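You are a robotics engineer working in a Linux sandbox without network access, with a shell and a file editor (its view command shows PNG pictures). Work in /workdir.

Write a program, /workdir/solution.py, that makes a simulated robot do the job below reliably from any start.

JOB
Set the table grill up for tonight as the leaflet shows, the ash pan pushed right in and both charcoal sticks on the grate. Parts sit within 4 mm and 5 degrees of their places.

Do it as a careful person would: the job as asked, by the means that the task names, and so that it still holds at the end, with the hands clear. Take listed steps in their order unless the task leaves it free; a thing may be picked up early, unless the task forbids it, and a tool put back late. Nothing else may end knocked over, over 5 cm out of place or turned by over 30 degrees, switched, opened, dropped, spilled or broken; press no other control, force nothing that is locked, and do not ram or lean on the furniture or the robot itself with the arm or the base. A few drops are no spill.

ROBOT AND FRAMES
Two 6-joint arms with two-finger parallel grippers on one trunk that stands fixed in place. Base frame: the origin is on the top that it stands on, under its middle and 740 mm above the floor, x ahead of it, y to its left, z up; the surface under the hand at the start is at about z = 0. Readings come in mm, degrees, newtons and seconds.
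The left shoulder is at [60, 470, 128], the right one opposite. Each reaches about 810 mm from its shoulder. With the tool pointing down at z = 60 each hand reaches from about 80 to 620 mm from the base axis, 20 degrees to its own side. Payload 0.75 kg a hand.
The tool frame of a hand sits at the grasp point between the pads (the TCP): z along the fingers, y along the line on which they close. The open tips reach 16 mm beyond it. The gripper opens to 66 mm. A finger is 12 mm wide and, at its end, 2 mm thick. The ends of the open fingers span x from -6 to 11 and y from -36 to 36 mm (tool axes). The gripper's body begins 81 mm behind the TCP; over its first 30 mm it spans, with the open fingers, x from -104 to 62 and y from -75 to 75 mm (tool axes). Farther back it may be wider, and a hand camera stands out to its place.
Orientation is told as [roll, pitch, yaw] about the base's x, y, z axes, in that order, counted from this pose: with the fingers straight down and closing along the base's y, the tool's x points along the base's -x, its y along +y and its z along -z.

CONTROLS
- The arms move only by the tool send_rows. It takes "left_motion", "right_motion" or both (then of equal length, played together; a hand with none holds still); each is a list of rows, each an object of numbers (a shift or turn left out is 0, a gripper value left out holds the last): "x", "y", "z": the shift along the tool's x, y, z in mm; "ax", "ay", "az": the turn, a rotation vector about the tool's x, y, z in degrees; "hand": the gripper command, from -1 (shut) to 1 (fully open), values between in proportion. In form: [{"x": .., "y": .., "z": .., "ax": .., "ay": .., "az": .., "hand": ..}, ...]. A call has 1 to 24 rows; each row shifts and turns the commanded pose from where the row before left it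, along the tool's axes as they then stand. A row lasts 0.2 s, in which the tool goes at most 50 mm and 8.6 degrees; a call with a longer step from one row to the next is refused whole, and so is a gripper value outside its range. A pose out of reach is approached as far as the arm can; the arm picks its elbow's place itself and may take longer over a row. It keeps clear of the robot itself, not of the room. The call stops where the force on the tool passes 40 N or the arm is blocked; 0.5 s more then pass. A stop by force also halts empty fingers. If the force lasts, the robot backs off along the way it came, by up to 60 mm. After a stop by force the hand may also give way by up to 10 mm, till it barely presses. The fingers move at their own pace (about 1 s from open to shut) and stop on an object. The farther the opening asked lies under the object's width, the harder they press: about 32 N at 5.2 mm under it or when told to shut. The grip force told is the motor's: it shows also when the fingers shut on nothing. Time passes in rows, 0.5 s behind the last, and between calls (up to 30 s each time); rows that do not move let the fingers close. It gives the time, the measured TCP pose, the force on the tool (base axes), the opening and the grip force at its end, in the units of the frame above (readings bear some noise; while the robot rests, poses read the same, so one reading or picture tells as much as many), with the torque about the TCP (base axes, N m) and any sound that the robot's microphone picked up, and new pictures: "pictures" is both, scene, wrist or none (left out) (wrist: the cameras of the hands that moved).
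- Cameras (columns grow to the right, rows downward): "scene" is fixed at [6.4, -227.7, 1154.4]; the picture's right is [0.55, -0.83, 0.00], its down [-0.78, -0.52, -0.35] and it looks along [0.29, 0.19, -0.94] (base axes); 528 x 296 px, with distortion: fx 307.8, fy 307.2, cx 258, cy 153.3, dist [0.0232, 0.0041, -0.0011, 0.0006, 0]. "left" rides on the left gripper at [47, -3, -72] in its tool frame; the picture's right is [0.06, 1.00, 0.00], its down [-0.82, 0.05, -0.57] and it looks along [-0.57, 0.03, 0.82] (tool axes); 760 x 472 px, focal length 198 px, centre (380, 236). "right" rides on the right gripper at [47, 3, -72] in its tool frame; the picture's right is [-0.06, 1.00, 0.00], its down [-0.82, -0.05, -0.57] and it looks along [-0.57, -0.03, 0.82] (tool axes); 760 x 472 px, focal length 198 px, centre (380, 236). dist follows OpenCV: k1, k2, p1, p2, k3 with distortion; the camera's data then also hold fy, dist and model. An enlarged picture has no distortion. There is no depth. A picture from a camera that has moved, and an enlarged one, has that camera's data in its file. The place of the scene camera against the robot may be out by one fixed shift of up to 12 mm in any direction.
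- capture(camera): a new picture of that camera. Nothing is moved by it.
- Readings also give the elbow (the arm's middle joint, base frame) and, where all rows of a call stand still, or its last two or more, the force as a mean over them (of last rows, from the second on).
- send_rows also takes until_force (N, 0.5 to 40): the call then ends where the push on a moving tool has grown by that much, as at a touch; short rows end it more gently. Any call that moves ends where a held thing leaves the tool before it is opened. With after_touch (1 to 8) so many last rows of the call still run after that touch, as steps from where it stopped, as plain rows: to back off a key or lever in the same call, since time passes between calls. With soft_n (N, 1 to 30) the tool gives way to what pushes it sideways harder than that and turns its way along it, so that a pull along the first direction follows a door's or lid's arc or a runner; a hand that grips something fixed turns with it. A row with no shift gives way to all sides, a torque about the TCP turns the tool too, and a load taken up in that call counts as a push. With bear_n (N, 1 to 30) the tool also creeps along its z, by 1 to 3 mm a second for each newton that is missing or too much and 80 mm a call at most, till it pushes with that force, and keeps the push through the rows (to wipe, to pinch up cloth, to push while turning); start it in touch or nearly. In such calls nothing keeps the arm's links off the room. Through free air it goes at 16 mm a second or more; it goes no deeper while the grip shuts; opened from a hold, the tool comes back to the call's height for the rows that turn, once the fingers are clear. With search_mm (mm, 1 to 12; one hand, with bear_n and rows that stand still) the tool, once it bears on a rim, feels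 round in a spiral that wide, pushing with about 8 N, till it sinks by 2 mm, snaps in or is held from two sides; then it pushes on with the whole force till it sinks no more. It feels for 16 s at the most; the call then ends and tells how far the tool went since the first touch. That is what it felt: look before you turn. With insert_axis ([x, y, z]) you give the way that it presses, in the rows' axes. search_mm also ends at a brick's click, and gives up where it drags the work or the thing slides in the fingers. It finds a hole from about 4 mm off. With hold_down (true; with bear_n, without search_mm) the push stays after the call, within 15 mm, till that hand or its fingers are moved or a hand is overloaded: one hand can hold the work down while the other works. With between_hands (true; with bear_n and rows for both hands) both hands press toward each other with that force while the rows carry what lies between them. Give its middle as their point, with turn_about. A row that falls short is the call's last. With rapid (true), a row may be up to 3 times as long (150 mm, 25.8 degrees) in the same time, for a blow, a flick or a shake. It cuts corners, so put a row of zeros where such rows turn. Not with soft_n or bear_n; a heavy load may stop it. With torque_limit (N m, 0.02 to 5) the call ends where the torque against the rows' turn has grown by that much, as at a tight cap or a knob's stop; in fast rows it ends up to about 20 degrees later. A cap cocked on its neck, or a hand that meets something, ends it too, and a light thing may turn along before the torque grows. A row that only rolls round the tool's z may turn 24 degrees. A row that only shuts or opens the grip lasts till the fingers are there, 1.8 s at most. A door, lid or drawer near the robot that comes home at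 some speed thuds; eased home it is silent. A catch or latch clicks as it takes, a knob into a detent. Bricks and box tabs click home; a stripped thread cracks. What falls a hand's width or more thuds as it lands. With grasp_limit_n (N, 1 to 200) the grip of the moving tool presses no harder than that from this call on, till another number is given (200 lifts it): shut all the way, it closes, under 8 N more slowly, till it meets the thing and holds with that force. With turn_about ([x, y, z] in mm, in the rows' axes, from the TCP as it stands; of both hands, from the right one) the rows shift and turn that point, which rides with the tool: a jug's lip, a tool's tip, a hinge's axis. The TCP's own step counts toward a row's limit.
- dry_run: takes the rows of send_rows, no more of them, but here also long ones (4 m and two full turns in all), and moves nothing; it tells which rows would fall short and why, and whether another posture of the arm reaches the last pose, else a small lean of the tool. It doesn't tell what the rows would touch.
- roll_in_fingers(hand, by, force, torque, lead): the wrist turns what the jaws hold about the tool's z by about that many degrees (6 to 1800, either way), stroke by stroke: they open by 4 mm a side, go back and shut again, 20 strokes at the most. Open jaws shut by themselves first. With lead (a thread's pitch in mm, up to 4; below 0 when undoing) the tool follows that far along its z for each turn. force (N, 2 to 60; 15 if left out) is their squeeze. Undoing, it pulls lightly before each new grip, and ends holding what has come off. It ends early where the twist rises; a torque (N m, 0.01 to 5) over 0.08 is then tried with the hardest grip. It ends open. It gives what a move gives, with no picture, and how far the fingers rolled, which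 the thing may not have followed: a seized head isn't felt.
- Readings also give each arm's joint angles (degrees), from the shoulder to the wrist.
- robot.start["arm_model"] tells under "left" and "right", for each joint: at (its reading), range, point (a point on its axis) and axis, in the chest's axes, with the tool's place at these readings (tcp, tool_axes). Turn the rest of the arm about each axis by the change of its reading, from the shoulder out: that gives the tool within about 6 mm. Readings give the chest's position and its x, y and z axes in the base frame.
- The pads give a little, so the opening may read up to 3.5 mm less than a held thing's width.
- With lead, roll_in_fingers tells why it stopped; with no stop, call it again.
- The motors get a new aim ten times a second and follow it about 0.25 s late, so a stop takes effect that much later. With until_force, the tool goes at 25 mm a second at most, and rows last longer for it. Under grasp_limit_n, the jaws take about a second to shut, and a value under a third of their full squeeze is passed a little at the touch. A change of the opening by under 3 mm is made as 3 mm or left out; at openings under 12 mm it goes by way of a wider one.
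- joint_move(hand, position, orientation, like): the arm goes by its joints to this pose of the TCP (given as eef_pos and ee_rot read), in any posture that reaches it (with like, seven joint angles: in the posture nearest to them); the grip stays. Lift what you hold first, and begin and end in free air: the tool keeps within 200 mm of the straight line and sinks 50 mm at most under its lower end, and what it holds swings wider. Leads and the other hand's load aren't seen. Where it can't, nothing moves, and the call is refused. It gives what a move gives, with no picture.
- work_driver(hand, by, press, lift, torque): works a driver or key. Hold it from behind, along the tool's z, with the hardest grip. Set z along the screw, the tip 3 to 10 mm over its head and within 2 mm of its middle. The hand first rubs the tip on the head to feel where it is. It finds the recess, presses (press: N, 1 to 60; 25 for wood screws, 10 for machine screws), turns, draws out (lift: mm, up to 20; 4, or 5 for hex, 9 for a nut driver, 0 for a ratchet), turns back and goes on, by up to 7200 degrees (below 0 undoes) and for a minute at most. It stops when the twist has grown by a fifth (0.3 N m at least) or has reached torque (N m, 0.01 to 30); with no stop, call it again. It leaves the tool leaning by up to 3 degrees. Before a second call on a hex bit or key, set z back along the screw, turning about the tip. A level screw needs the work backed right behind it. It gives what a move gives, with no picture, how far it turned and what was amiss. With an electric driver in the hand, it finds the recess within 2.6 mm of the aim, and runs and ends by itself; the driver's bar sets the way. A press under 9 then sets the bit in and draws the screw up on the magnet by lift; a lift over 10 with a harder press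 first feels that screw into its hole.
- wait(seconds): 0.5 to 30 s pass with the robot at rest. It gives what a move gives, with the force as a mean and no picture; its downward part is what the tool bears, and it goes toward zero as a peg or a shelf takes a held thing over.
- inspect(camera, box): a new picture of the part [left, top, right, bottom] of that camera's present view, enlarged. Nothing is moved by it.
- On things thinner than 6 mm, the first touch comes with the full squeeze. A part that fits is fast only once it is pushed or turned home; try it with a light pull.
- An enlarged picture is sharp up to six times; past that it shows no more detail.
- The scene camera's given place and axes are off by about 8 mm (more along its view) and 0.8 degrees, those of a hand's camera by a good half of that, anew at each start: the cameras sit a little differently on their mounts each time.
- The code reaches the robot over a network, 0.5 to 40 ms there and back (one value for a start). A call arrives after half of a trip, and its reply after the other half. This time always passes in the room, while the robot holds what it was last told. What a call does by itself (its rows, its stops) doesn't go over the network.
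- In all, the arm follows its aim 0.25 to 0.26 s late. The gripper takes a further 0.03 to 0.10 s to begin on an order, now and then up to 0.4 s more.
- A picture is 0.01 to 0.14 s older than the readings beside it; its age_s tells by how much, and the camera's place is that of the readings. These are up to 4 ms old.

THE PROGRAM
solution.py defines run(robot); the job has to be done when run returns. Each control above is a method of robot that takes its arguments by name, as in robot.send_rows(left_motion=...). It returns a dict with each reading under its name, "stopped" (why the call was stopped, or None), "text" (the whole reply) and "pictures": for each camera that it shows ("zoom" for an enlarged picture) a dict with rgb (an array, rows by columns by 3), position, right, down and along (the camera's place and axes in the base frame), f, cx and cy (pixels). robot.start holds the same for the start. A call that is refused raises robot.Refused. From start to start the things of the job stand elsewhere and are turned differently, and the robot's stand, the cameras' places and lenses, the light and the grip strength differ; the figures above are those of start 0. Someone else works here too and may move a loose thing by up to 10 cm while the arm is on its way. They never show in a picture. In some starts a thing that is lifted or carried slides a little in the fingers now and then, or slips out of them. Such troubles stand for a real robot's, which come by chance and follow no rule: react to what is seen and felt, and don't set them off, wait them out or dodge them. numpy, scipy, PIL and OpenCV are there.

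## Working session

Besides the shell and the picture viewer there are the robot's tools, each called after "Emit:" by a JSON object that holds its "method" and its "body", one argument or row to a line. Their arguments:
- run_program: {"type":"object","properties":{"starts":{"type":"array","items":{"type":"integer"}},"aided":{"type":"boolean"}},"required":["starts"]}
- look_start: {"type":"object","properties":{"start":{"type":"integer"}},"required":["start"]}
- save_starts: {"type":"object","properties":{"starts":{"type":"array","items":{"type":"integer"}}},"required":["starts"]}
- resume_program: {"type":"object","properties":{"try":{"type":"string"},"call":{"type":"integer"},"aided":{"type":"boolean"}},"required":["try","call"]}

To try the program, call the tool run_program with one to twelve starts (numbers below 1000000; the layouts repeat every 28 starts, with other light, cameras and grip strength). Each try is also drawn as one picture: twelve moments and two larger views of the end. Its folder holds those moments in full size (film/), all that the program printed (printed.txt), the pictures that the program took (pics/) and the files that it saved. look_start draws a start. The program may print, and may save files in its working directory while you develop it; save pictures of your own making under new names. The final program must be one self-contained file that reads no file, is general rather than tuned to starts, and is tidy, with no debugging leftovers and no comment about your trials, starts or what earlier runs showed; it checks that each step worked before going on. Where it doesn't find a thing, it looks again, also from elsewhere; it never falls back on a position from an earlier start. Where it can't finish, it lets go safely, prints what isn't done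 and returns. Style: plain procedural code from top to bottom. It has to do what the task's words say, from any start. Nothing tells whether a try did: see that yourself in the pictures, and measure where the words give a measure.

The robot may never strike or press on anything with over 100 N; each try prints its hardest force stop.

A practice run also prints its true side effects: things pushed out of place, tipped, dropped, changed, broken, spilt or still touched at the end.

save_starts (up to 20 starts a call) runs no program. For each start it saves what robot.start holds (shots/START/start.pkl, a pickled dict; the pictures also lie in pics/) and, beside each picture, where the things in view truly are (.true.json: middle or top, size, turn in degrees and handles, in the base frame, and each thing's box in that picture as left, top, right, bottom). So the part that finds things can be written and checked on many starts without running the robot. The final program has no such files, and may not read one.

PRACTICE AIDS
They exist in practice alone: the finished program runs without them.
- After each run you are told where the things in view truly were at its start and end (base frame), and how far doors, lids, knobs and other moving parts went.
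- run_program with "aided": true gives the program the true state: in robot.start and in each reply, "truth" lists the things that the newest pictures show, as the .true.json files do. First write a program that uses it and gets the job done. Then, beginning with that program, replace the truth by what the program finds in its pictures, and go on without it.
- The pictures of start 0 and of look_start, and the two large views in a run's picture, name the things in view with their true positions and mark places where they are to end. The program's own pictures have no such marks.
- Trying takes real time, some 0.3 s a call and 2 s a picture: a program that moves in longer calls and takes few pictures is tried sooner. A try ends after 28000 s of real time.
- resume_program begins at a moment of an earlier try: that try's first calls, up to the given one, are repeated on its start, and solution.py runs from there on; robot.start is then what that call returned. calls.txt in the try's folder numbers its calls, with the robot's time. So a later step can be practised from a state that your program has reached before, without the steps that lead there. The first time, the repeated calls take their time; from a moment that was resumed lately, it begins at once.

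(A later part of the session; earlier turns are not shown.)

```bash
cd /workdir; cat src/50_motion* src/60_look* src/70_survey*
```

```text
# ---------------------------------------------------------------- moving

def read_tool(reply, hand):
    return pose(reply[hand + "_eef_pos"], Rotation.from_euler("xyz", reply[hand + "_ee_rot"], degrees=True).as_matrix()) @ DOWN


def note(reply):
    """Takes over a reply's readings; the pose and the joint angles make up for each other's rounding."""
    for hand, arm in ARMS.items():
        joints = np.delete(reply[hand + "_joint angles"], 2)
        J = jacobian(hand, joints)
        arm["read"] = joints + np.linalg.solve(J.T @ J + np.eye(6), J.T @ step_between(tool_at(hand, joints), read_tool(reply, hand)))
        arm["q"] = arm["read"] + arm["offsets"]
        arm["width"], arm["force"] = reply[hand + "_gripper_width"], np.array(reply[hand + "_ft_force"])
        if arm["holds"]:
            WHERE[arm["holds"]] = tool_of(hand) @ inv(arm["grasp"])
    return reply


def wake(robot):
    ROBOT["link"] = robot
    WHERE.clear()
    MOUNTED.clear()
    FAILED.clear()
    for hand in HANDS:
        ARMS[hand] = {"offsets": np.zeros(6), "mount": camera_mount(hand), "holds": None, "grasp": None,
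                      "learnt": np.zeros((3, 6)), "command": read_tool(robot.start, hand), "sure": False, "plan": None, "exit": None,
                      "lens": new_view(robot.start["pictures"][hand], None)}
    note(robot.start)


def take_command(hand):
    """Makes the commanded pose known, by commanding the posture that the arm is in."""
    arm = ARMS[hand]
    q = arm["read"] + lead(hand, arm["read"], np.zeros(6, int))
    T = tool_at(hand, q)
    angles = Rotation.from_matrix((T @ DOWN)[:3, :3]).as_euler("xyz", degrees=True)
    with contextlib.suppress(ROBOT["link"].Refused):
        reply = note(ROBOT["link"].joint_move(hand=hand, position=T[:3, 3].tolist(), orientation=angles.tolist(), like=np.insert(q, 2, 0).tolist()))
        arm["command"], arm["sure"] = T, not reply["stopped"]


def lead(hand, q, way):
    """How far the command must lead each joint, against its load and, in the way it goes, its friction."""
    arm, frames = ARMS[hand], joint_frames(hand, q)
    elbow, wrist = ((frames[k][:3, 3] - shoulder(hand)) @ frames[0][:3, 0] / 1000 for k in (2, 3))
    load = -(1 + heaviness(arm["holds"])) * np.array([0, 0.94 * elbow + 2.06 * wrist, 1.55 * (wrist - elbow), 0, 0, 0])
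    friction = np.array([0.16, 0.17, 0.33, 0.14, 0.18, 0.2]) + np.array([0, 0.56, 0.22, 0, 0, 0]) * np.abs(load)
    return load + way * friction + arm["learnt"][way, range(6)]


def send(hand, aims, width=None, **options):
    """Commands the tool through the poses `aims`, a row each unless a step is too long for one."""
    arm, rows = ARMS[hand], []
    for aim in aims:
        whole, start = step_between(arm["command"], aim), arm["command"]
        count = int(max(np.linalg.norm(whole[:3]) / 48, np.linalg.norm(whole[3:]) / 8.3)) + 1
        for k in range(count):
            following = nudge(start, whole * (k + 1) / count)
            rows.append(dict(zip(("x", "y", "z", "ax", "ay", "az"), step_between(np.eye(4), inv(arm["command"]) @ following).tolist())))
            arm["command"] = following
    if width is not None:
        rows[0]["hand"] = float(np.clip(width / 33 - 1, -1, 1))
    for first in range(0, len(rows), 24):
        reply = note(ROBOT["link"].send_rows(**{hand + "_motion": rows[first:first + 24]}, **options))
        if reply["stopped"]:
            arm["command"] = read_tool(reply, hand)
            for each in ARMS.values():
                each["sure"] = False
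            raise Trouble(f"the {hand} arm was {reply['stopped'].split(';')[0]}")
    return reply


def drive(hand, path, width=None, free=True):
    """Goes through the postures of a path. In free air, what the joints fall short by is learnt."""
    arm = ARMS[hand]
    wanted, learnt, aims = [arm["read"]] + [q - arm["offsets"] for q in path], arm["learnt"], []
    learnt *= np.exp(-np.abs(wanted[-1] - wanted[0]) / 40)
    for k, q in enumerate(wanted[1:], 1):
        change = q - wanted[max(k - 3, 0)]
        way = (np.sign(change) * (np.abs(change) > (0.05, 0.08, 0.08, 0.06, 0.06, 0.08))).astype(int)
        aims.append(tool_at(hand, q + lead(hand, q, way)))
    send(hand, aims, width)
    drove(hand, wanted, way, free)  #dev
    if free:
        learnt[way, range(6)] += (0.3 if len(path) > 1 else 0.5) * np.clip(wanted[-1] - arm["read"], -0.4, 0.4) * (way != 0)
        learnt[0] = (learnt[1] + learnt[-1]) / 2
        np.clip(learnt, -0.7, 0.7, out=learnt)


def travel(hand, goal, width=None):
    """Takes the arm to a posture by a free way."""
    arm = ARMS[hand]
    if not arm["sure"]:
        take_command(hand)
    corners = [arm["q"]] + route(hand, arm["q"], goal, max(arm["width"], width or 0), around(hand), load_of(hand))
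    drive(hand, [q for a, b in zip(corners, corners[1:]) for q in joint_path(a, b)], width)
    arm["sure"] &= bool(np.abs(arm["q"] - goal).max() < 1.2)


def glide(hand, T, step=12.0, width=None, free=True):
    """Takes the tool to T in a straight line, `step` mm a row."""
    path = line_path(hand, tool_of(hand), T, step)
    if path is None:
        raise Trouble(f"out of the {hand} arm's reach")
    drive(hand, path, width, free)


def ease(hand, T, stretch=14.0, free=True):
    """Takes the tool slowly to T in short stretches; False as soon as something holds it back."""
    start = tool_of(hand)
    whole = step_between(start, T)
    count = int(np.linalg.norm(whole[:3]) / stretch) + 1
    for k in range(count):
        aim = nudge(start, whole * (k + 1) / count)
        for _ in range(3):
            glide(hand, aim, 4, free=free)
            log("ease", step_between(tool_of(hand), aim), ARMS[hand]["force"])  #dev
            if step_between(tool_of(hand), aim)[:3] @ unit(whole[:3]) < 5:
                break
        else:
            return False
    return True


def misfit(thing, A, B):
    """How far a thing's points at A lie from those at B at most: across, and in height."""
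    moves = np.abs(apply(A, thing["points"]) - apply(B, thing["points"]))
    return np.array([np.hypot(moves[:, 0], moves[:, 1]).max(), moves[:, 2].max()])


def settle(hand, T, limit, height=2.5):
    """Corrects the tool's pose in free air till its load, or else its fingers, are within limits of where T has them."""
    thing, grasp = load_of(hand) or (FINGERS[1], np.eye(4))
    for _ in range(4):
        if np.all(misfit(thing, tool_of(hand) @ inv(grasp), T @ inv(grasp)) < (limit, height)):
            break
        glide(hand, T)


def set_jaws(hand, width, **options):
    send(hand, [ARMS[hand]["command"]], width, **options)


# ---------------------------------------------------------------- looking

def aim_view(view):
    """Sets a view's camera pose and screens from the readings at which it was taken."""
    hand = view["hand"]
    q = {h: view["read"][h] + ARMS[h]["offsets"] for h in HANDS}
    tool, other = tool_at(hand, q[hand]), OTHER[hand]
    shells = fixtures() + link_shells(hand, q[hand])[:1] + link_shells(other, q[other]) + hand_shells(tool_at(other, q[other]), view["widths"][other])
    view["camera"] = tool @ ARMS[hand]["mount"]
    view["screens"] = finger_screens(tool, view["widths"][hand]) + [(s["planes"], T) for s, T in shells]
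    return view


def look(hand, names=()):
    """A picture from a hand's camera; with the names of things, enlarged to the part that shows them."""
    lens = ARMS[hand]["lens"]
    if names:
        send(hand, [ARMS[hand]["command"]])
        pixels = project(lens, np.vstack([apply(inv(camera_of(hand)) @ WHERE[name], model_of(name)["points"]) for name in names]))
        size = np.array(lens["image"].shape[1::-1])
        part = size * np.clip(1.12 * (np.ptp(pixels, axis=0) / size).max(), 0.2, 1)
        corner = np.clip((pixels.min(0) + pixels.max(0) - part) / 2, 0, size - part)
        picture = ROBOT["link"].inspect(camera=hand, box=np.r_[corner, corner + part].round().astype(int).tolist())["pictures"]["zoom"]
    else:
        picture = send(hand, [ARMS[hand]["command"]], pictures="wrist")["pictures"][hand]
    return aim_view(dict(new_view(picture, None), hand=hand, read={h: ARMS[h]["read"] for h in HANDS}, widths={h: ARMS[h]["width"] for h in HANDS}))


def screened(views, name):
    """The views, knowing which other things may hide the named one."""
    others = [(model_of(other)["planes"], T) for other, T in WHERE.items() if other != name and other != "rack"]
    return [dict(view, screens=view["screens"] + others) for view in views]


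def viewpoints(hand, target, distance, lowest):
    """Random postures from which the camera looks down at a point, each with its slant and its extra distance."""
    for way, slant, roll, farther in RNG.uniform((-180, 0, -180, 0), (180, 65, 180, 1), (1200, 4)):
        sight = ARMS[hand]["mount"][:3, 3] + distance * (1 + 1.2 * farther ** 3) * unit(np.array([-0.22, 0, 1]))
        T = pose(target) @ turn(2, way) @ turn(1, slant) @ turn(2, roll) @ DOWN @ pose(-sight)
        q = posture(hand, T)
        if q is not None and T[2, 3] > lowest and 25 < q[2] < 160 and q[4] < 118:
            yield q, slant, farther ** 3


def viewpoint(hand, target, distance, lowest, unlike=()):
    """A free posture from which the camera looks steeply down at a point; with `unlike`, one far from those postures."""
    def cost(option):
        q, slant, farther = option
        novelty = min([np.linalg.norm((q - other) * (1, 1, 1, 1.5, 1, 0.4)) for other in unlike], default=0)
        return slant + 150 * farther + 0.06 * np.abs(q - ARMS[hand]["q"]).sum() - novelty

    for q, _, _ in sorted(viewpoints(hand, target, distance, lowest), key=cost):
        if room_for(hand, q, 66, around(hand), None, 30) > 28:
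            return q
    raise Trouble(f"no place for the {hand} camera to look from")


def vantage(hand, scenes):
    """A free posture from which the camera best measures the body and some parts. Each scene has the other arm's
    posture and the parts' poses at a moment that is to be watched."""
    other, B = OTHER[hand], WHERE["body"]
    busy = [shell for q, _ in scenes for shell in link_shells(other, q) + hand_shells(tool_at(other, q), 66)]
    target = np.mean([apply(B, (0, 0, 90))] + [T[:3, 3] for T in scenes[0][1].values()], 0)
    free = (q for q, _, _ in viewpoints(hand, target, 290, 170) if room_for(hand, q, 66, around(hand) + busy, None, 40) > 38)

    def cost(q):
        total = 0.0005 * np.abs(q - ARMS[hand]["q"]).sum()
        for working, parts in scenes:
            view = aim_view(dict(ARMS[hand]["lens"], hand=hand, widths={hand: 66, other: ARMS[other]["width"]},
                                 read={hand: q - ARMS[hand]["offsets"], other: working - ARMS[other]["offsets"]}))
            total += sum(vagueness(screened([view], name)[0], model_of(name), T) for name, T in dict(parts, body=B).items())
        return total

    best = min(itertools.islice(free, 45), key=cost, default=None)
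    if best is None:
        raise Trouble(f"no place for the {hand} camera to watch from")
    log("vantage", hand, best, round(cost(best), 2))  #dev
    return best


def parking(hand):
    return posture(hand, shift(250, 500 * SIDE[hand], 330) @ DOWN)


def park(hand):
    if np.abs(ARMS[hand]["q"] - parking(hand)).max() > 8:
        travel(hand, parking(hand))


def calibrate(sightings):
    """Finds each joint's fixed error, and each camera's small one, from (view, name, fit) of things on the table."""
    names = sorted({name for _, name, _ in sightings})
    mounts = {hand: ARMS[hand]["fitted mount"] for hand in HANDS}
    expected = np.array([1.5, 0.8, 0.8, 3, 2, 3, 0.8, 0.8, 1.5, 0.3, 0.3, 0.3])
    floor = np.diag([0.6, 0.6, 0.6, 0.15, 0.15, 0.15]) ** 2
    seen = [(view, names.index(name), inv(view["camera"]) @ fit["pose"], np.linalg.inv(np.linalg.cholesky(4 * fit["covariance"] + floor)))
            for view, name, fit in sightings]

    def unpack(x):
        errors = dict(zip(HANDS, x[:24].reshape(2, 12) * expected))
        return ({hand: (errors[hand][:6], mounts[hand] @ nudge(np.eye(4), errors[hand][6:])) for hand in HANDS},
                [flat(nudge(WHERE[name], (dx, dy, 0, 0, 0, dyaw))) for name, (dx, dy, dyaw) in zip(names, x[24:].reshape(-1, 3))])

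    def misses(x, scale):
        arms, places = unpack(x)
        cameras = {id(view): tool_at(hand, view["read"][hand] + arms[hand][0]) @ arms[hand][1]
                   for view in {id(s[0]): s[0] for s in seen}.values() for hand in [view["hand"]]}
        found = np.array([weight @ step_between(cameras[id(view)] @ relative, places[k]) for view, k, relative, weight in seen])
        size = (found ** 2).sum(1, keepdims=True) / scale ** 2 + 1e-9
        return np.r_[(found * np.sqrt(np.log1p(size) / size)).ravel(), x[:24]]

    x = np.zeros(24 + 3 * len(names))
    for scale in (15, 3):
        x = least_squares(misses, x, args=(scale,), max_nfev=12, ftol=1e-3).x
    arms, places = unpack(x)
    for hand in HANDS:
        ARMS[hand]["offsets"], ARMS[hand]["mount"] = arms[hand]
        ARMS[hand]["q"] = ARMS[hand]["read"] + ARMS[hand]["offsets"]
    WHERE.update(zip(names, places))


# ---------------------------------------------------------------- finding the things

PARTS = ("pan", "grate", "stick 1", "stick 2", "rail 1", "rail 2", "guard", "rack")
TABLE = (-150, 786, -720, 768)


def loose_parts():
    return [name for name in PARTS if name not in MOUNTED]


def clearest(views, thing, T, count):
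    """Those views that show most of a thing at T, and largest."""
    def worth(view):
        seen = apply(inv(view["camera"]) @ T, visible_edges(view, thing, T)[:, :3])
        return (1 / seen[:, 2]).sum()
    return sorted(views, key=worth, reverse=True)[:count]


def find_body(views):
    """Where the body stands and which way round, from views whose poses are still some degrees off."""
    body, area, fits = MODELS["body"], (-48, 768, -504, 504), []
    for view in views:
        for _, T in proposals("body", table_map([view], area, RIM)[0], area, np.eye(4), RIM, 2):
            fit = locate(body, [view], T, spread(T, 2, 1.5, view["camera"]) + spread(T, (6, 6, 10), (2.5, 2.5, 3)))
            if fit["match"] > 0.75 and fit["count"] > 300:
                fits.append(flat(fit["pose"]))
    if not fits:
        raise Trouble("the grill's body was not found")
    return min(fits, key=lambda T: sum(min(apart(T, other)[0], 80) for other in fits))


def sightings_of(name, views, shifts, turns):
    T, thing = WHERE[name], model_of(name)
    fits = [(view, name, locate(thing, [view], T, spread(T, shifts, turns, view["camera"])))
            for view in screened(views, name) if len(visible_edges(view, thing, T)) > 0.12 * len(thing["edges"])]
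    return [(view, name, fit) for view, name, fit in fits if fit["match"] > 0.62]


def calibrate_on_body(views):
    for shifts, turns in ((7, 2.8), (2, 0.6)):
        sightings = sightings_of("body", views, shifts, turns)
        if any(sum(view["hand"] == hand for view, _, _ in sightings) < 3 for hand in HANDS):
            raise Trouble("the grill's body was not seen often enough")
        both = [sum(refine(MODELS["body"], [view], T, T, spread(T, 1, 0.3))["match"] for view, _, fit in sightings
                    for T in [fit["pose"] @ turn(2, angle)]) for angle in (0, 180)]
        calibrate(sightings)
        WHERE["body"] = WHERE["body"] @ turn(2, 180 * np.argmax(both))
        for view in views:
            aim_view(view)


def find_leaflet(views):
    """The leaflet stands somewhere along the back of the table and faces the robot."""
    leaflet, views, fits = MODELS["leaflet"], screened(views, "leaflet"), []
    for y in range(-600, 721, 110):
        T = on_table(630, y, -90)
        T = locate(leaflet, clearest(views, leaflet, T, 4), T, spread(T, (45, 50, 0.1), (0.05, 0.05, 5)))["pose"]
        fits.append(refine(leaflet, views, T, T, spread(T, (4, 4, 0.1), (0.05, 0.05, 2))))
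    best = max(fits, key=lambda fit: (fit["match"] - 0.4) * fit["count"])
    if best["match"] < 0.58:
        raise Trouble("the leaflet was not found")
    return flat(best["pose"])


def candidates(name, views, area, rest=np.eye(4), count=6):
    """Poses at which a part may lie on the table, with their merits, the best first."""
    kind, thing, views, found = kind_of(name), model_of(name), screened(views, name), []
    for score, T in proposals(kind, table_map(views, area, LEVELS[kind])[0], area, rest, LEVELS[kind], count):
        fit = locate(thing, clearest(views, thing, T, 4), T, spread(T, (4, 4, 0.3), (0.1, 0.1, 5 if kind == "stick" else 3)))
        if clearance([(thing, fit["pose"])], [(model_of(other), place) for other, place in WHERE.items() if other != name]) > -4:
            found.append((score + fit["match"] * min(1, fit["count"] / 40), fit["pose"]))
    return sorted(found, key=lambda pair: -pair[0])


def scan(hand, target, distance, lowest, unlike=()):
    travel(hand, viewpoint(hand, target, distance, lowest, unlike), 66)
    return look(hand)


def sweep(hand, scatter):
    """Pictures of a hand's half of the table, from places that vary by `scatter`."""
    targets = np.array([(380, 480), (600, 250), (100, 230), (380, 20)]) * (1, SIDE[hand]) + RNG.uniform(-scatter, scatter, (4, 2))
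    views = [scan(hand, (x, y, 0), 460, 310) for x, y in targets]
    park(hand)
    return views


def survey(scatter):
    """Looks the table over with both hands, calibrates them on the grill's body and finds everything."""
    WHERE.clear()
    views = []
    for hand in HANDS:
        views += sweep(hand, scatter)
        ARMS[hand]["mount"] = ARMS[hand]["fitted mount"] = fit_mount(hand, views[-4:])
    WHERE["body"] = find_body([aim_view(view) for view in views])
    for hand in HANDS:
        used = []
        for _ in range(3):
            views.append(scan(hand, WHERE["body"][:3, 3] + (0, 0, 70), 350, 300, used))
            used.append(ARMS[hand]["q"])
        park(hand)
    calibrate_on_body(views)
    WHERE["leaflet"] = find_leaflet(views)
    for name in ("pan", "grate", "rack", "rail 1", "rail 2", "stick 1", "stick 2", "guard"):
        found = candidates(name, views, TABLE)
        log("found", name, [(round(merit, 2), T[:2, 3].round()) for merit, T in found[:3]])  #dev
        if found and found[0][0] > 1.15:
            WHERE[name] = found[0][1]
```

```bash
cd /workdir; cat src/75_plan* src/77_tow* src/78_observe*
```

```text
# ---------------------------------------------------------------- planning how to move a part

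PAD = shift(2, 0, 10)   # the middle of the pads' working ends, in the tool frame


def new_grip(at, tips, closing, tilts, lean, jaws, cost=0):
    """A way to hold a thing: where the pads go, how low their tips reach, the direction in which they close, how the
    tool may tilt about that direction and lean across it, and the openings for coming, holding and leaving."""
    return dict(zip(("open", "shut", "free"), jaws), at=at, tips=tips, closing=closing, tilts=tilts, lean=lean, cost=cost)


GRIPS = {
    "pan": [new_grip((0, -66), 8, 90, range(-60, 1, 10), 10, (34, 14, 26))]
    + [new_grip((x, 0), 7, 90, (-30, -15, 0, 15, 30), 0, (24, 2, 16), 2) for x in (-49, 49)],
    "grate": [new_grip((0, 0), 18, 90, range(-40, 41, 10), 20, (30, 8, 22))],
    "stick": [new_grip((0, 0), 11, 90, range(-40, 41, 10), 0, (opening, 35, 44), cost) for opening, cost in ((50, 0), (44, 2))],
    "rail": [new_grip((0, 0), 2, 0, range(-45, 46, 15), 30, (26, 14, 20))],
    "guard": [new_grip((0, 28.6), 36, 0, range(-45, 46, 15), 30, (30, 3, 16))],
    "tipped guard": [new_grip((x, 0), 30, 90, (-60, -45, -30), 0, (20, 3, 14)) for x in (-122, 122)],
    "rack": [new_grip((0, -6), 10, 90, range(-30, 31, 10), 0, (32, 27, 32))],
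}
SEATS = {   # where each kind of part belongs, in the body's frame
    "pan": [shift(0, -29.5, SLOT_FLOOR)], "grate": [shift(z=LEDGE)], "stick": [shift(x, 0, LEDGE + 7.4) for x in (-56, 56)],
    "rail": [shift(0, y, NOTCH_FLOOR) for y in (37, -37)], "guard": [shift(0, 43.4, RIM)], "rack": [shift(z=119)],
}
WAYS_IN = {   # the shifts from its seat through which a part is brought in
    "pan": [(0, -142, 3.5), (0, -124, 3.5), (0, -70, 3.5), (0, -12, 2.5)], "grate": [(0, 0, 90), (0, 0, 72), (0, 0, 8)],
    "stick": [(0, 0, 78), (0, 0, 12)], "rail": [(0, 0, 32), (0, 0, 12)], "guard": [(0, 0, 46), (0, 0, 26), (0, 0, 14)],
    "rack": [(0, 0, 45), (0, 0, 17)],
}
WAY_DOWN = np.array([shift(z=z) for z in (55, 8, 0)])
HAND_OVER = 3.0   # what it costs to set a part down and take it again


def grasp_pose(grip, tilt, flip, lean=0):
    """The tool's pose in the frame of the thing that it takes."""
    t, a = np.radians([abs(tilt), abs(lean)])
    dip = (6 * np.cos(t) + 5 * np.sin(t)) * np.cos(a)
    height = max(grip["tips"] + dip, 0.5 + dip + (grip["open"] / 2 + 2) * np.sin(a))
    return shift(*grip["at"], height) @ turn(2, grip["closing"]) @ turn(0, lean) @ turn(1, tilt) @ turn(2, flip) @ DOWN @ inv(PAD)


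@functools.cache
def grasps_of(kind, most_lean):
    """Each grasp has the tool's pose on the resting part ("taking") and once the jaws have squared the part ("held")."""
    return [dict(grip, hand=hand, cost=grip["cost"] + (tilt / 35) ** 2 + (lean / 10) ** 2,
                 taking=grasp_pose(grip, tilt, flip, lean), held=grasp_pose(grip, tilt, flip))
            for hand in HANDS for grip in GRIPS[kind] for tilt in grip["tilts"] for flip in (0, 180)
            for lean in range(-30, 31, 5) if abs(lean) <= min(most_lean, grip["lean"])]


def twins(kind, T):
    """The poses in which a part looks and fits the same."""
    return [T @ turn(2, angle) for angle in range(0, 360, TURNS.get(kind, 360))]


def usual_seat(name):
    return SEATS[kind_of(name)][name.endswith("2")]


def built_up_to(name, B):
    """The body at B, with the parts of the leaflet's earlier steps in their seats."""
    earlier = [other for other in PARTS[:PARTS.index(name)] if kind_of(other) != kind_of(name)]
    return {"body": B, **{other: B @ usual_seat(other) for other in earlier}}


def free_seats(kind):
    taken = [WHERE[name] for name in MOUNTED if kind_of(name) == kind]
    return [seat for seat in SEATS[kind] if all(apart(WHERE["body"] @ seat, T)[0] > 20 for T in taken)]


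def ways_in(kind, seats):
    """The poses, in the body's frame, through which a part may get to one of the seats."""
    return np.array([[shift(*step) @ twin for step in WAYS_IN[kind]] + [twin] for seat in seats for twin in twins(kind, seat)])


def way_to_grasp(T, back=60):
    """The tool's poses on its way to a grasp at T: it comes from above and along its fingers."""
    away = unit((0, 0, 1) - T[..., :3, 2])
    way = np.repeat(T[..., None, :, :], 3, -3)
    way[..., :3, 3] += np.array([back, back / 2, 0])[:, None] * away[..., None, :]
    return way


def hand_clear(tools, width, others, fingers, palm):
    return all(clearance(shells[:1], others, palm) >= palm and clearance(shells[1:], others, fingers) >= fingers
               and height_of(shells[:1]) > palm for T in tools[::-1] for shells in [hand_shells(T, width)])


def arm_clear(hand, tools, others):
    for q, reached, T in zip(*postures(hand, tools), tools):
        shells, links = hand_shells(T, 66), link_shells(hand, q)
        if not reached or clearance(links[1:], others, 12) < 12 or clearance(shells, links[:1], 8) < 8 or wall_gap(shells + links) < 0:
            return False
    return True


def can_pick(name, grasp, T, layout):
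    others, tools = obstacles(layout, [name]), way_to_grasp(T @ grasp["taking"])
    return hand_clear(tools, grasp["open"], others, 2.5, 8) and arm_clear(grasp["hand"], tools, others)


def can_put(name, grasp, way, layout, touching):
    """Whether a held part can go along a way, coming near only the things in `touching`, and the hand can leave it there."""
    others, tools = obstacles(layout, [name]), np.vstack([way @ grasp["held"], way_to_grasp(way[-1] @ grasp["held"], 30)[:2]])
    part = [(model_of(name), T) for T in way]
    return (hand_clear(tools, grasp["free"], others, 0.5, 9) and arm_clear(grasp["hand"], tools, others)
            and clearance(part, obstacles(layout, [name] + touching), 6) >= 6 and wall_gap(part) > 15)


def tipped(name):
    return name == "guard" and tilt_of(WHERE[name]) > 60


def pick_options(name, T, most_lean):
    """The grasps within reach for a part at T, the cheapest first."""
    options = [dict(grasp, cost=grasp["cost"] + strain(grasp["hand"], way_to_grasp(tool), name)
                    + 5 * sum(hand == grasp["hand"] and max(apart(tool, other)) < 15 for hand, other in FAILED))
               for grasp in grasps_of("tipped guard" if tipped(name) else kind_of(name), most_lean) for tool in [T @ grasp["taking"]]]
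    return sorted((grasp for grasp in options if np.isfinite(grasp["cost"])), key=lambda grasp: grasp["cost"])


def direct_move(name):
    """The best grasp, with its way, that takes a part to a free seat in one go; or None."""
    ways = WHERE["body"] @ ways_in(kind_of(name), free_seats(kind_of(name)))
    plans = [dict(grasp, cost=grasp["cost"] + extra, way=way) for grasp in pick_options(name, WHERE[name], 10) if not tipped(name)
             for way, extra in zip(ways, strain(grasp["hand"], ways @ grasp["held"], name)) if np.isfinite(extra)]
    return next((plan for plan in sorted(plans, key=lambda plan: plan["cost"])
                 if can_pick(name, plan, WHERE[name], WHERE) and can_put(name, plan, plan["way"], WHERE, ["body"] + MOUNTED)), None)


def ways_to_pick(name, layout):
    """The grasps by which a part can be taken from where it lies, each in its least leaning form."""
    found = []
    for grasp in pick_options(name, layout[name], 30):
        known = any(grasp["hand"] == other["hand"] and np.allclose(grasp["held"], other["held"]) for other in found)
        if not known and can_pick(name, grasp, layout[name], layout):
            found.append(grasp)
    return found


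def move_aside(name, firsts, body, keep_out):
    """One of the grasps `firsts`, with a way that sets the part down on a free spot, if possible one from which it can
    go to its seat once the body stands at `body`; or None."""
    if not firsts:
        return None
    kind, thing, grill = kind_of(name), model_of(name), built_up_to(name, body)
    ways = body @ ways_in(kind, free_seats(kind))
    seconds = [grasp for grasp in grasps_of(kind, 0) if any(can_put(name, grasp, way, dict(grill, leaflet=WHERE["leaflet"]), list(grill))
                                                            for way in ways[np.isfinite(strain(grasp["hand"], ways @ grasp["held"], name))])]
    spots = np.array([on_table(*row) for row in RNG.uniform((40, -600, -180), (600, min(WHERE["leaflet"][1, 3] + 150, 500), 180), (9000, 3))])
    spots = spots[is_free(thing, spots, obstacles(WHERE, [name]) + keep_out, 18)]
    there = np.array([grasp["cost"] + strain(grasp["hand"], spots[:, None] @ (WAY_DOWN @ grasp["held"]), name) for grasp in firsts])
    onward = np.array([grasp["cost"] + strain(grasp["hand"], way_to_grasp(spots @ grasp["held"]), name) for grasp in seconds]
                      + [12 + np.linalg.norm(spots[:, :2, 3] - body[:2, 3], axis=1) / 50])
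    costs = there.min(0) + onward.min(0) + np.linalg.norm(spots[:, :2, 3] - WHERE[name][:2, 3], axis=1) / 400
    for k in np.argsort(costs)[:np.isfinite(costs).sum()]:
        way = spots[k] @ WAY_DOWN
        if wall_gap([(thing, spots[k])]) > 50 and (onward[:, k].min() >= 12 or any(
                can_pick(name, grasp, spots[k], {**WHERE, **grill}) for grasp, cost in zip(seconds, onward[:, k]) if cost < 12)):
            for n in np.argsort(there[:, k])[:np.isfinite(there[:, k]).sum()]:
                if can_put(name, firsts[n], way, WHERE, []):
                    return dict(firsts[n], way=way)
    return None


def is_free(thing, spots, others, margin):
    """On which of many spots a thing keeps a margin from all others, as seen from above."""
    low, cell = np.array([-400, -1000]), 4
    plan = np.full((500, 350), 255, np.uint8)
    for other, T in others:
        points = apply(T, other["points"])
        cv2.fillConvexPoly(plan, cv2.convexHull(((points[points[:, 2] < 200, :2] - low) / cell).astype(np.int32)), 0)
    room = cv2.distanceTransform(plan, cv2.DIST_L2, 3) * cell
    outline = np.unique(np.round(thing["points"][:, :2] / 10), axis=0) * 10
    cells = ((outline @ spots[:, :2, :2].transpose(0, 2, 1) + spots[:, None, :2, 3] - low) / cell).astype(int)
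    return room[cells[..., 1], cells[..., 0]].min(1) > margin


# ---------------------------------------------------------------- planning how to slide the body

GYRATION = 115.0   # how far from its middle the body's feet rub, on the whole
WALL_GRIPS = [new_grip(at, RIM - 26, closing, (0, -20, 20, -40, 40), 0, (50, 22, 50))
              for at, closing in [((x, 0), 90) for x in (-114, 114)] + [((x, y), 0) for x in (-70, 0, 70) for y in (-64, 64)]]


def drift(at, heading, length):
    """How the body moves, in its own frame, when a point of it is drawn by `length` with a pull toward `heading`."""
    pull = np.array([np.cos(np.radians(heading)), np.sin(np.radians(heading))])
    spin = (at[0] * pull[1] - at[1] * pull[0]) / GYRATION ** 2 + 1e-9
    time = length / np.linalg.norm(pull + spin * np.array([-at[1], at[0]]))
    pivot = shift(-pull[1] / spin, pull[0] / spin)
    return pivot @ turn(2, np.degrees(spin * time)) @ inv(pivot)


STROKES = [(np.array([drift(grip["at"], heading, part * length) for part in np.linspace(0, 1, 6)]),
            np.array([grasp_pose(grip, tilt, flip) for tilt in grip["tilts"] for flip in (0, 180)]))
           for grip in WALL_GRIPS for heading in range(0, 360, 20) for length in (30, 60, 100, 140)]
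STROKE_ENDS = np.array([path[-1] for path, _ in STROKES])


def remoteness(A, B):
    """How far the body has to slide between two poses, on the whole; A may be an array."""
    angle = np.arctan2(A[..., 1, 0] * B[0, 0] - A[..., 0, 0] * B[1, 0], A[..., 0, 0] * B[0, 0] + A[..., 1, 0] * B[1, 0])
    return np.hypot(np.linalg.norm(A[..., :2, 3] - B[:2, 3], axis=-1), GYRATION * angle)


def next_stroke(B, goal):
    """The pull that takes the body from B nearest to the goal: hand, grasp and the body's poses."""
    fixed = obstacles({"leaflet": WHERE["leaflet"]})
    inside = [(model_of(name), inv(WHERE["body"]) @ WHERE[name]) for name in MOUNTED]
    left = remoteness(B @ STROKE_ENDS, goal)
    for k in np.argsort(left)[:(left < remoteness(B, goal) - 8).sum()]:
        path, grasps = B @ STROKES[k][0], STROKES[k][1]
        ways = np.concatenate([way_to_grasp(path[0] @ grasps), path[1:] @ grasps[:, None], way_to_grasp(path[-1] @ grasps, 40)[:, :1]], 1)
        options = sorted((cost + 0.15 * (n // 2), hand, n) for hand in HANDS for n, cost in enumerate(strain(hand, ways)) if cost < 2)
        bodies = [(MODELS["body"], T) for T in path[1:]]
        if options and clearance(bodies, fixed, 25) >= 25 and wall_gap(bodies) > 25:
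            for _, hand, n in options:
                if hand_clear(ways[n], 50, fixed, 15, 15) and arm_clear(hand, ways[n], fixed) and hand_clear(grasps[n:n + 1], 50, inside, 2, 6):
                    return dict(WALL_GRIPS[0], hand=hand, taking=grasps[n], held=grasps[n], path=path)
    return None


@functools.cache
def seatings(name):
    """The grasps, with ways in the body's frame, by which a part gets to its seat past the parts before it."""
    kind, others = kind_of(name), [(model_of(other), T) for other, T in built_up_to(name, np.eye(4)).items()]
    return [dict(grasp, way=way) for grasp in grasps_of(kind, 0) for way in ways_in(kind, [usual_seat(name)])
            if hand_clear(way @ grasp["held"], grasp["free"], others, 0.5, 9)]


def effort(bodies):
    """For each of the body's poses, what it would cost to put the remaining parts in."""
    total = np.zeros(len(bodies))
    for name in loose_parts():
        open_ones = np.isfinite(total)
        total[open_ones] += np.min([plan["cost"] + min(strain(plan["hand"], way_to_grasp(WHERE[name] @ plan["held"]), name), HAND_OVER)
                                    + strain(plan["hand"], bodies[open_ones, None] @ (plan["way"] @ plan["held"])[[0, -1]], name)
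                                    for plan in seatings(name)], 0)
    return total


def way_open(name, B, layout):
    """Whether a part can be brought to its seat with the body at B, past the other things of a layout."""
    grill = built_up_to(name, B)
    return any(np.isfinite(strain(plan["hand"], way @ plan["held"], name)) and can_put(name, plan, way, {**layout, **grill}, list(grill))
               for plan in seatings(name) for way in [B @ plan["way"]])


def workable(B):
    """Whether the remaining parts can be put in with the body at B, once loose things are out of the way."""
    return all(way_open(name, B, {"leaflet": WHERE["leaflet"]}) for name in loose_parts())


def pan_lane(B):
    """The room before the slot that must stay free till the pan is in."""
    return [(MODELS["pan"], B @ shift(0, y, 3.5) @ usual_seat("pan")) for y in (-165, -80) if "pan" not in MOUNTED]


def in_the_way(path):
    """The loose parts that the body would brush on a path, or hem in at its end."""
    bodies, later = [(MODELS["body"], B) for B in path], dict(WHERE, body=path[-1])
    return [name for name in loose_parts() for part in [[(model_of(name), WHERE[name])]]
            if clearance(part, bodies, 16) < 16 or clearance(part, bodies[-1:], 70) < 70
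            and not any(can_pick(name, grasp, WHERE[name], later) for grasp in pick_options(name, WHERE[name], 10))]


def tow_path(goal):
    """The body's poses on its way to a goal, or None if it cannot be drawn there."""
    path = [WHERE["body"]]
    while remoteness(path[-1], goal) > 15:
        stroke = next_stroke(path[-1], goal)
        if stroke is None or len(path) > 40:
            return None
        path += list(stroke["path"][1:])
    return path


def plan_tow():
    """A path for the body to a pose near by, at and around which the remaining parts can be put in."""
    goals = np.array([on_table(x, y, yaw) for x in range(180, 500, 30) for y in range(-200, 221, 30) for yaw in range(0, 360, 15)])
    nearby = np.array([on_table(x, y, yaw) for x, y, yaw in itertools.product((-10, 10), (-10, 10), (-4, 4))])
    costs, plans = effort(goals) + remoteness(goals, WHERE["body"]) / 25, []
    for k in np.argsort(costs)[:np.isfinite(costs).sum()]:
        if len(plans) < 5 and all(remoteness(goals[k], plan[1][-1]) > 45 for plan in plans) \
                and clearance([(MODELS["body"], goals[k])], obstacles({"leaflet": WHERE["leaflet"]}), 30) >= 30 \
                and np.isfinite(effort(goals[k] @ nearby)).all() and all(workable(B) for B in goals[k] @ nearby):
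            path = tow_path(goals[k])
            if path is not None and len(path) > 1:
                plans.append((costs[k] + HAND_OVER * len(in_the_way(path)), path + [goals[k]]))
    if not plans:
        raise Trouble("there is no place to slide the body to")
    return min(plans, key=lambda plan: plan[0])[1]




# ---------------------------------------------------------------- following the things with the cameras

def set_place(name, T):
    """Notes where a thing is; what is mounted goes with the body."""
    if name == "body":
        for other in MOUNTED:
            WHERE[other] = T @ inv(WHERE["body"]) @ WHERE[other]
    WHERE[name] = T


def lose(name):
    """Gives up what was known of a part's place, so that it is searched for."""
    if name in PARTS:
        del WHERE[name]
    raise Trouble(f"the {name} is not where it should be")


def fit_near(views, name, T, doubt, tilt=0.6):
    """Fits a resting thing that should lie within about `doubt` of T."""
    thing = model_of(name)
    fit = locate(thing, screened(views, name), T, spread(T, (doubt, doubt, 1 + 1.7 * tilt), (tilt, tilt, doubt * 50 / thing["radius"])))
    log("observe", name, fit, T, views[0])  #dev
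    return fit


def convincing(fit):
    return fit["match"] > 0.5 and fit["worst"] > 0.2 and fit["count"] >= 15


def observe(view, name, doubt):
    """Corrects a resting thing's pose from a view."""
    fit = fit_near([view], name, WHERE[name], doubt)
    if not convincing(fit):
        lose(name)
    set_place(name, fit["pose"])


def observe_body(view, doubt):
    """Corrects the body's pose from a view, unless that shows too little of it to tell."""
    doubt = doubt if len(visible_edges(screened([view], "body")[0], MODELS["body"], WHERE["body"])) > 120 else 1.2
    fit = fit_near([view], "body", WHERE["body"], doubt)
    if fit["match"] > 0.55:
        set_place("body", fit["pose"])
    elif fit["match"] < 0.35 or fit["count"] > 150:
        lose("body")


def anchored(view):
    """A view with its camera's pose corrected so that the body appears where it is known to stand."""
    fit = fit_near([view], "body", WHERE["body"], 5, 0.8)
    if fit["match"] < 0.5:
        lose("body")
    change = WHERE["body"] @ inv(fit["pose"])
    return dict(view, camera=change @ view["camera"], screens=[(planes, change @ T) for planes, T in view["screens"]])


def in_good_view(view, name, T):
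    """Whether a view shows enough of a thing at T to tell if it is there."""
    thing = model_of(name)
    shown = len(visible_edges(screened([view], name)[0], thing, T))
    return shown > max(20, 0.15 * len(thing["edges"])) and apart(view["camera"], T)[0] < 450


def watch(view, shells, but):
    """Makes sure that none of the loose parts near some shells has been moved."""
    for name in loose_parts():
        if name != but and clearance([(model_of(name), WHERE[name])], shells, 100) < 100 and in_good_view(view, name, WHERE[name]) \
                and fit_near([view], name, WHERE[name], 4)["match"] < 0.45:
            lose(name)


def observe_load(hand, view, doubt=0.0):
    """Corrects how a hand's load sits in the fingers, from a view that may be off by `doubt`.
    The larger a slip, the more clearly it has to fit better."""
    def merit(fit):
        return fit["match"] + 0.4 * fit["worst"]

    arm, tool = ARMS[hand], tool_of(hand)
    name = arm["holds"]
    T, thing, views = WHERE[name], model_of(name), screened([view], name)
    unsure = spread(T, doubt, 0.3 * doubt)
    fit = refine(thing, views, T, T, unsure + spread(T, (0.8, 0.4, 0.8), (0.5, 0.7, 0.5), tool @ PAD))
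    for shifts, turns in (((1.5, 0.7, 1.5), (2, 3, 1.5)), ((7, 1, 7), (6, 12, 3)), ((10, 1, 10), (8, 30, 4))):
        if fit["match"] < 0.55 or turns[1] < 30:
            wider = locate(thing, views, T, unsure + spread(T, shifts, turns, tool @ PAD))
            fit = wider if merit(wider) > merit(fit) + 0.09 else fit
    log("load", name, fit, T, view)  #dev
    if fit["match"] < 0.42:
        raise Trouble(f"the {name} is not in the {hand} hand as it should be")
    arm["grasp"], WHERE[name] = inv(fit["pose"]) @ tool, fit["pose"]


def examine(names):
    """An enlarged view of some parts at the body, from the best place that the nearer hand gets to."""
    hand = min(HANDS, key=lambda hand: np.linalg.norm(shoulder(hand) - WHERE["body"][:3, 3]))
    park(OTHER[hand])
    travel(hand, vantage(hand, [(ARMS[OTHER[hand]]["q"], {name: WHERE[name] for name in names})]), 66)
    return anchored(look(hand, ["body"] + names))


def shows_seated(view, name, seat):
    """True if a view shows a part in a seat of the body, False if it shows that it is not there, else None."""
    fit = fit_near([view], name, WHERE["body"] @ seat, 2.5, 1.3)
    place = inv(WHERE["body"]) @ fit["pose"]
    log("sits", name, step_between(place, seat), misfit(model_of(name), place, seat))  #dev
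    if not convincing(fit):
        return False if fit["match"] < 0.35 and fit["count"] > 40 else None
    distance, angle = apart(place, seat)
    return bool(distance < 3.2 and angle < 3.5 and misfit(model_of(name), place, seat)[1] < 4.5)


def sits(name, seat, view):
    """Whether a part is in a seat of the body; unless the view shows it there, it is looked at from better places."""
    verdicts = [shows_seated(view, name, seat)]
    while not verdicts[-1] and len(verdicts) < 3 and verdicts.count(False) < 2:
        verdicts.append(shows_seated(examine([name]), name, seat))
    return verdicts[-1] or False not in verdicts
```

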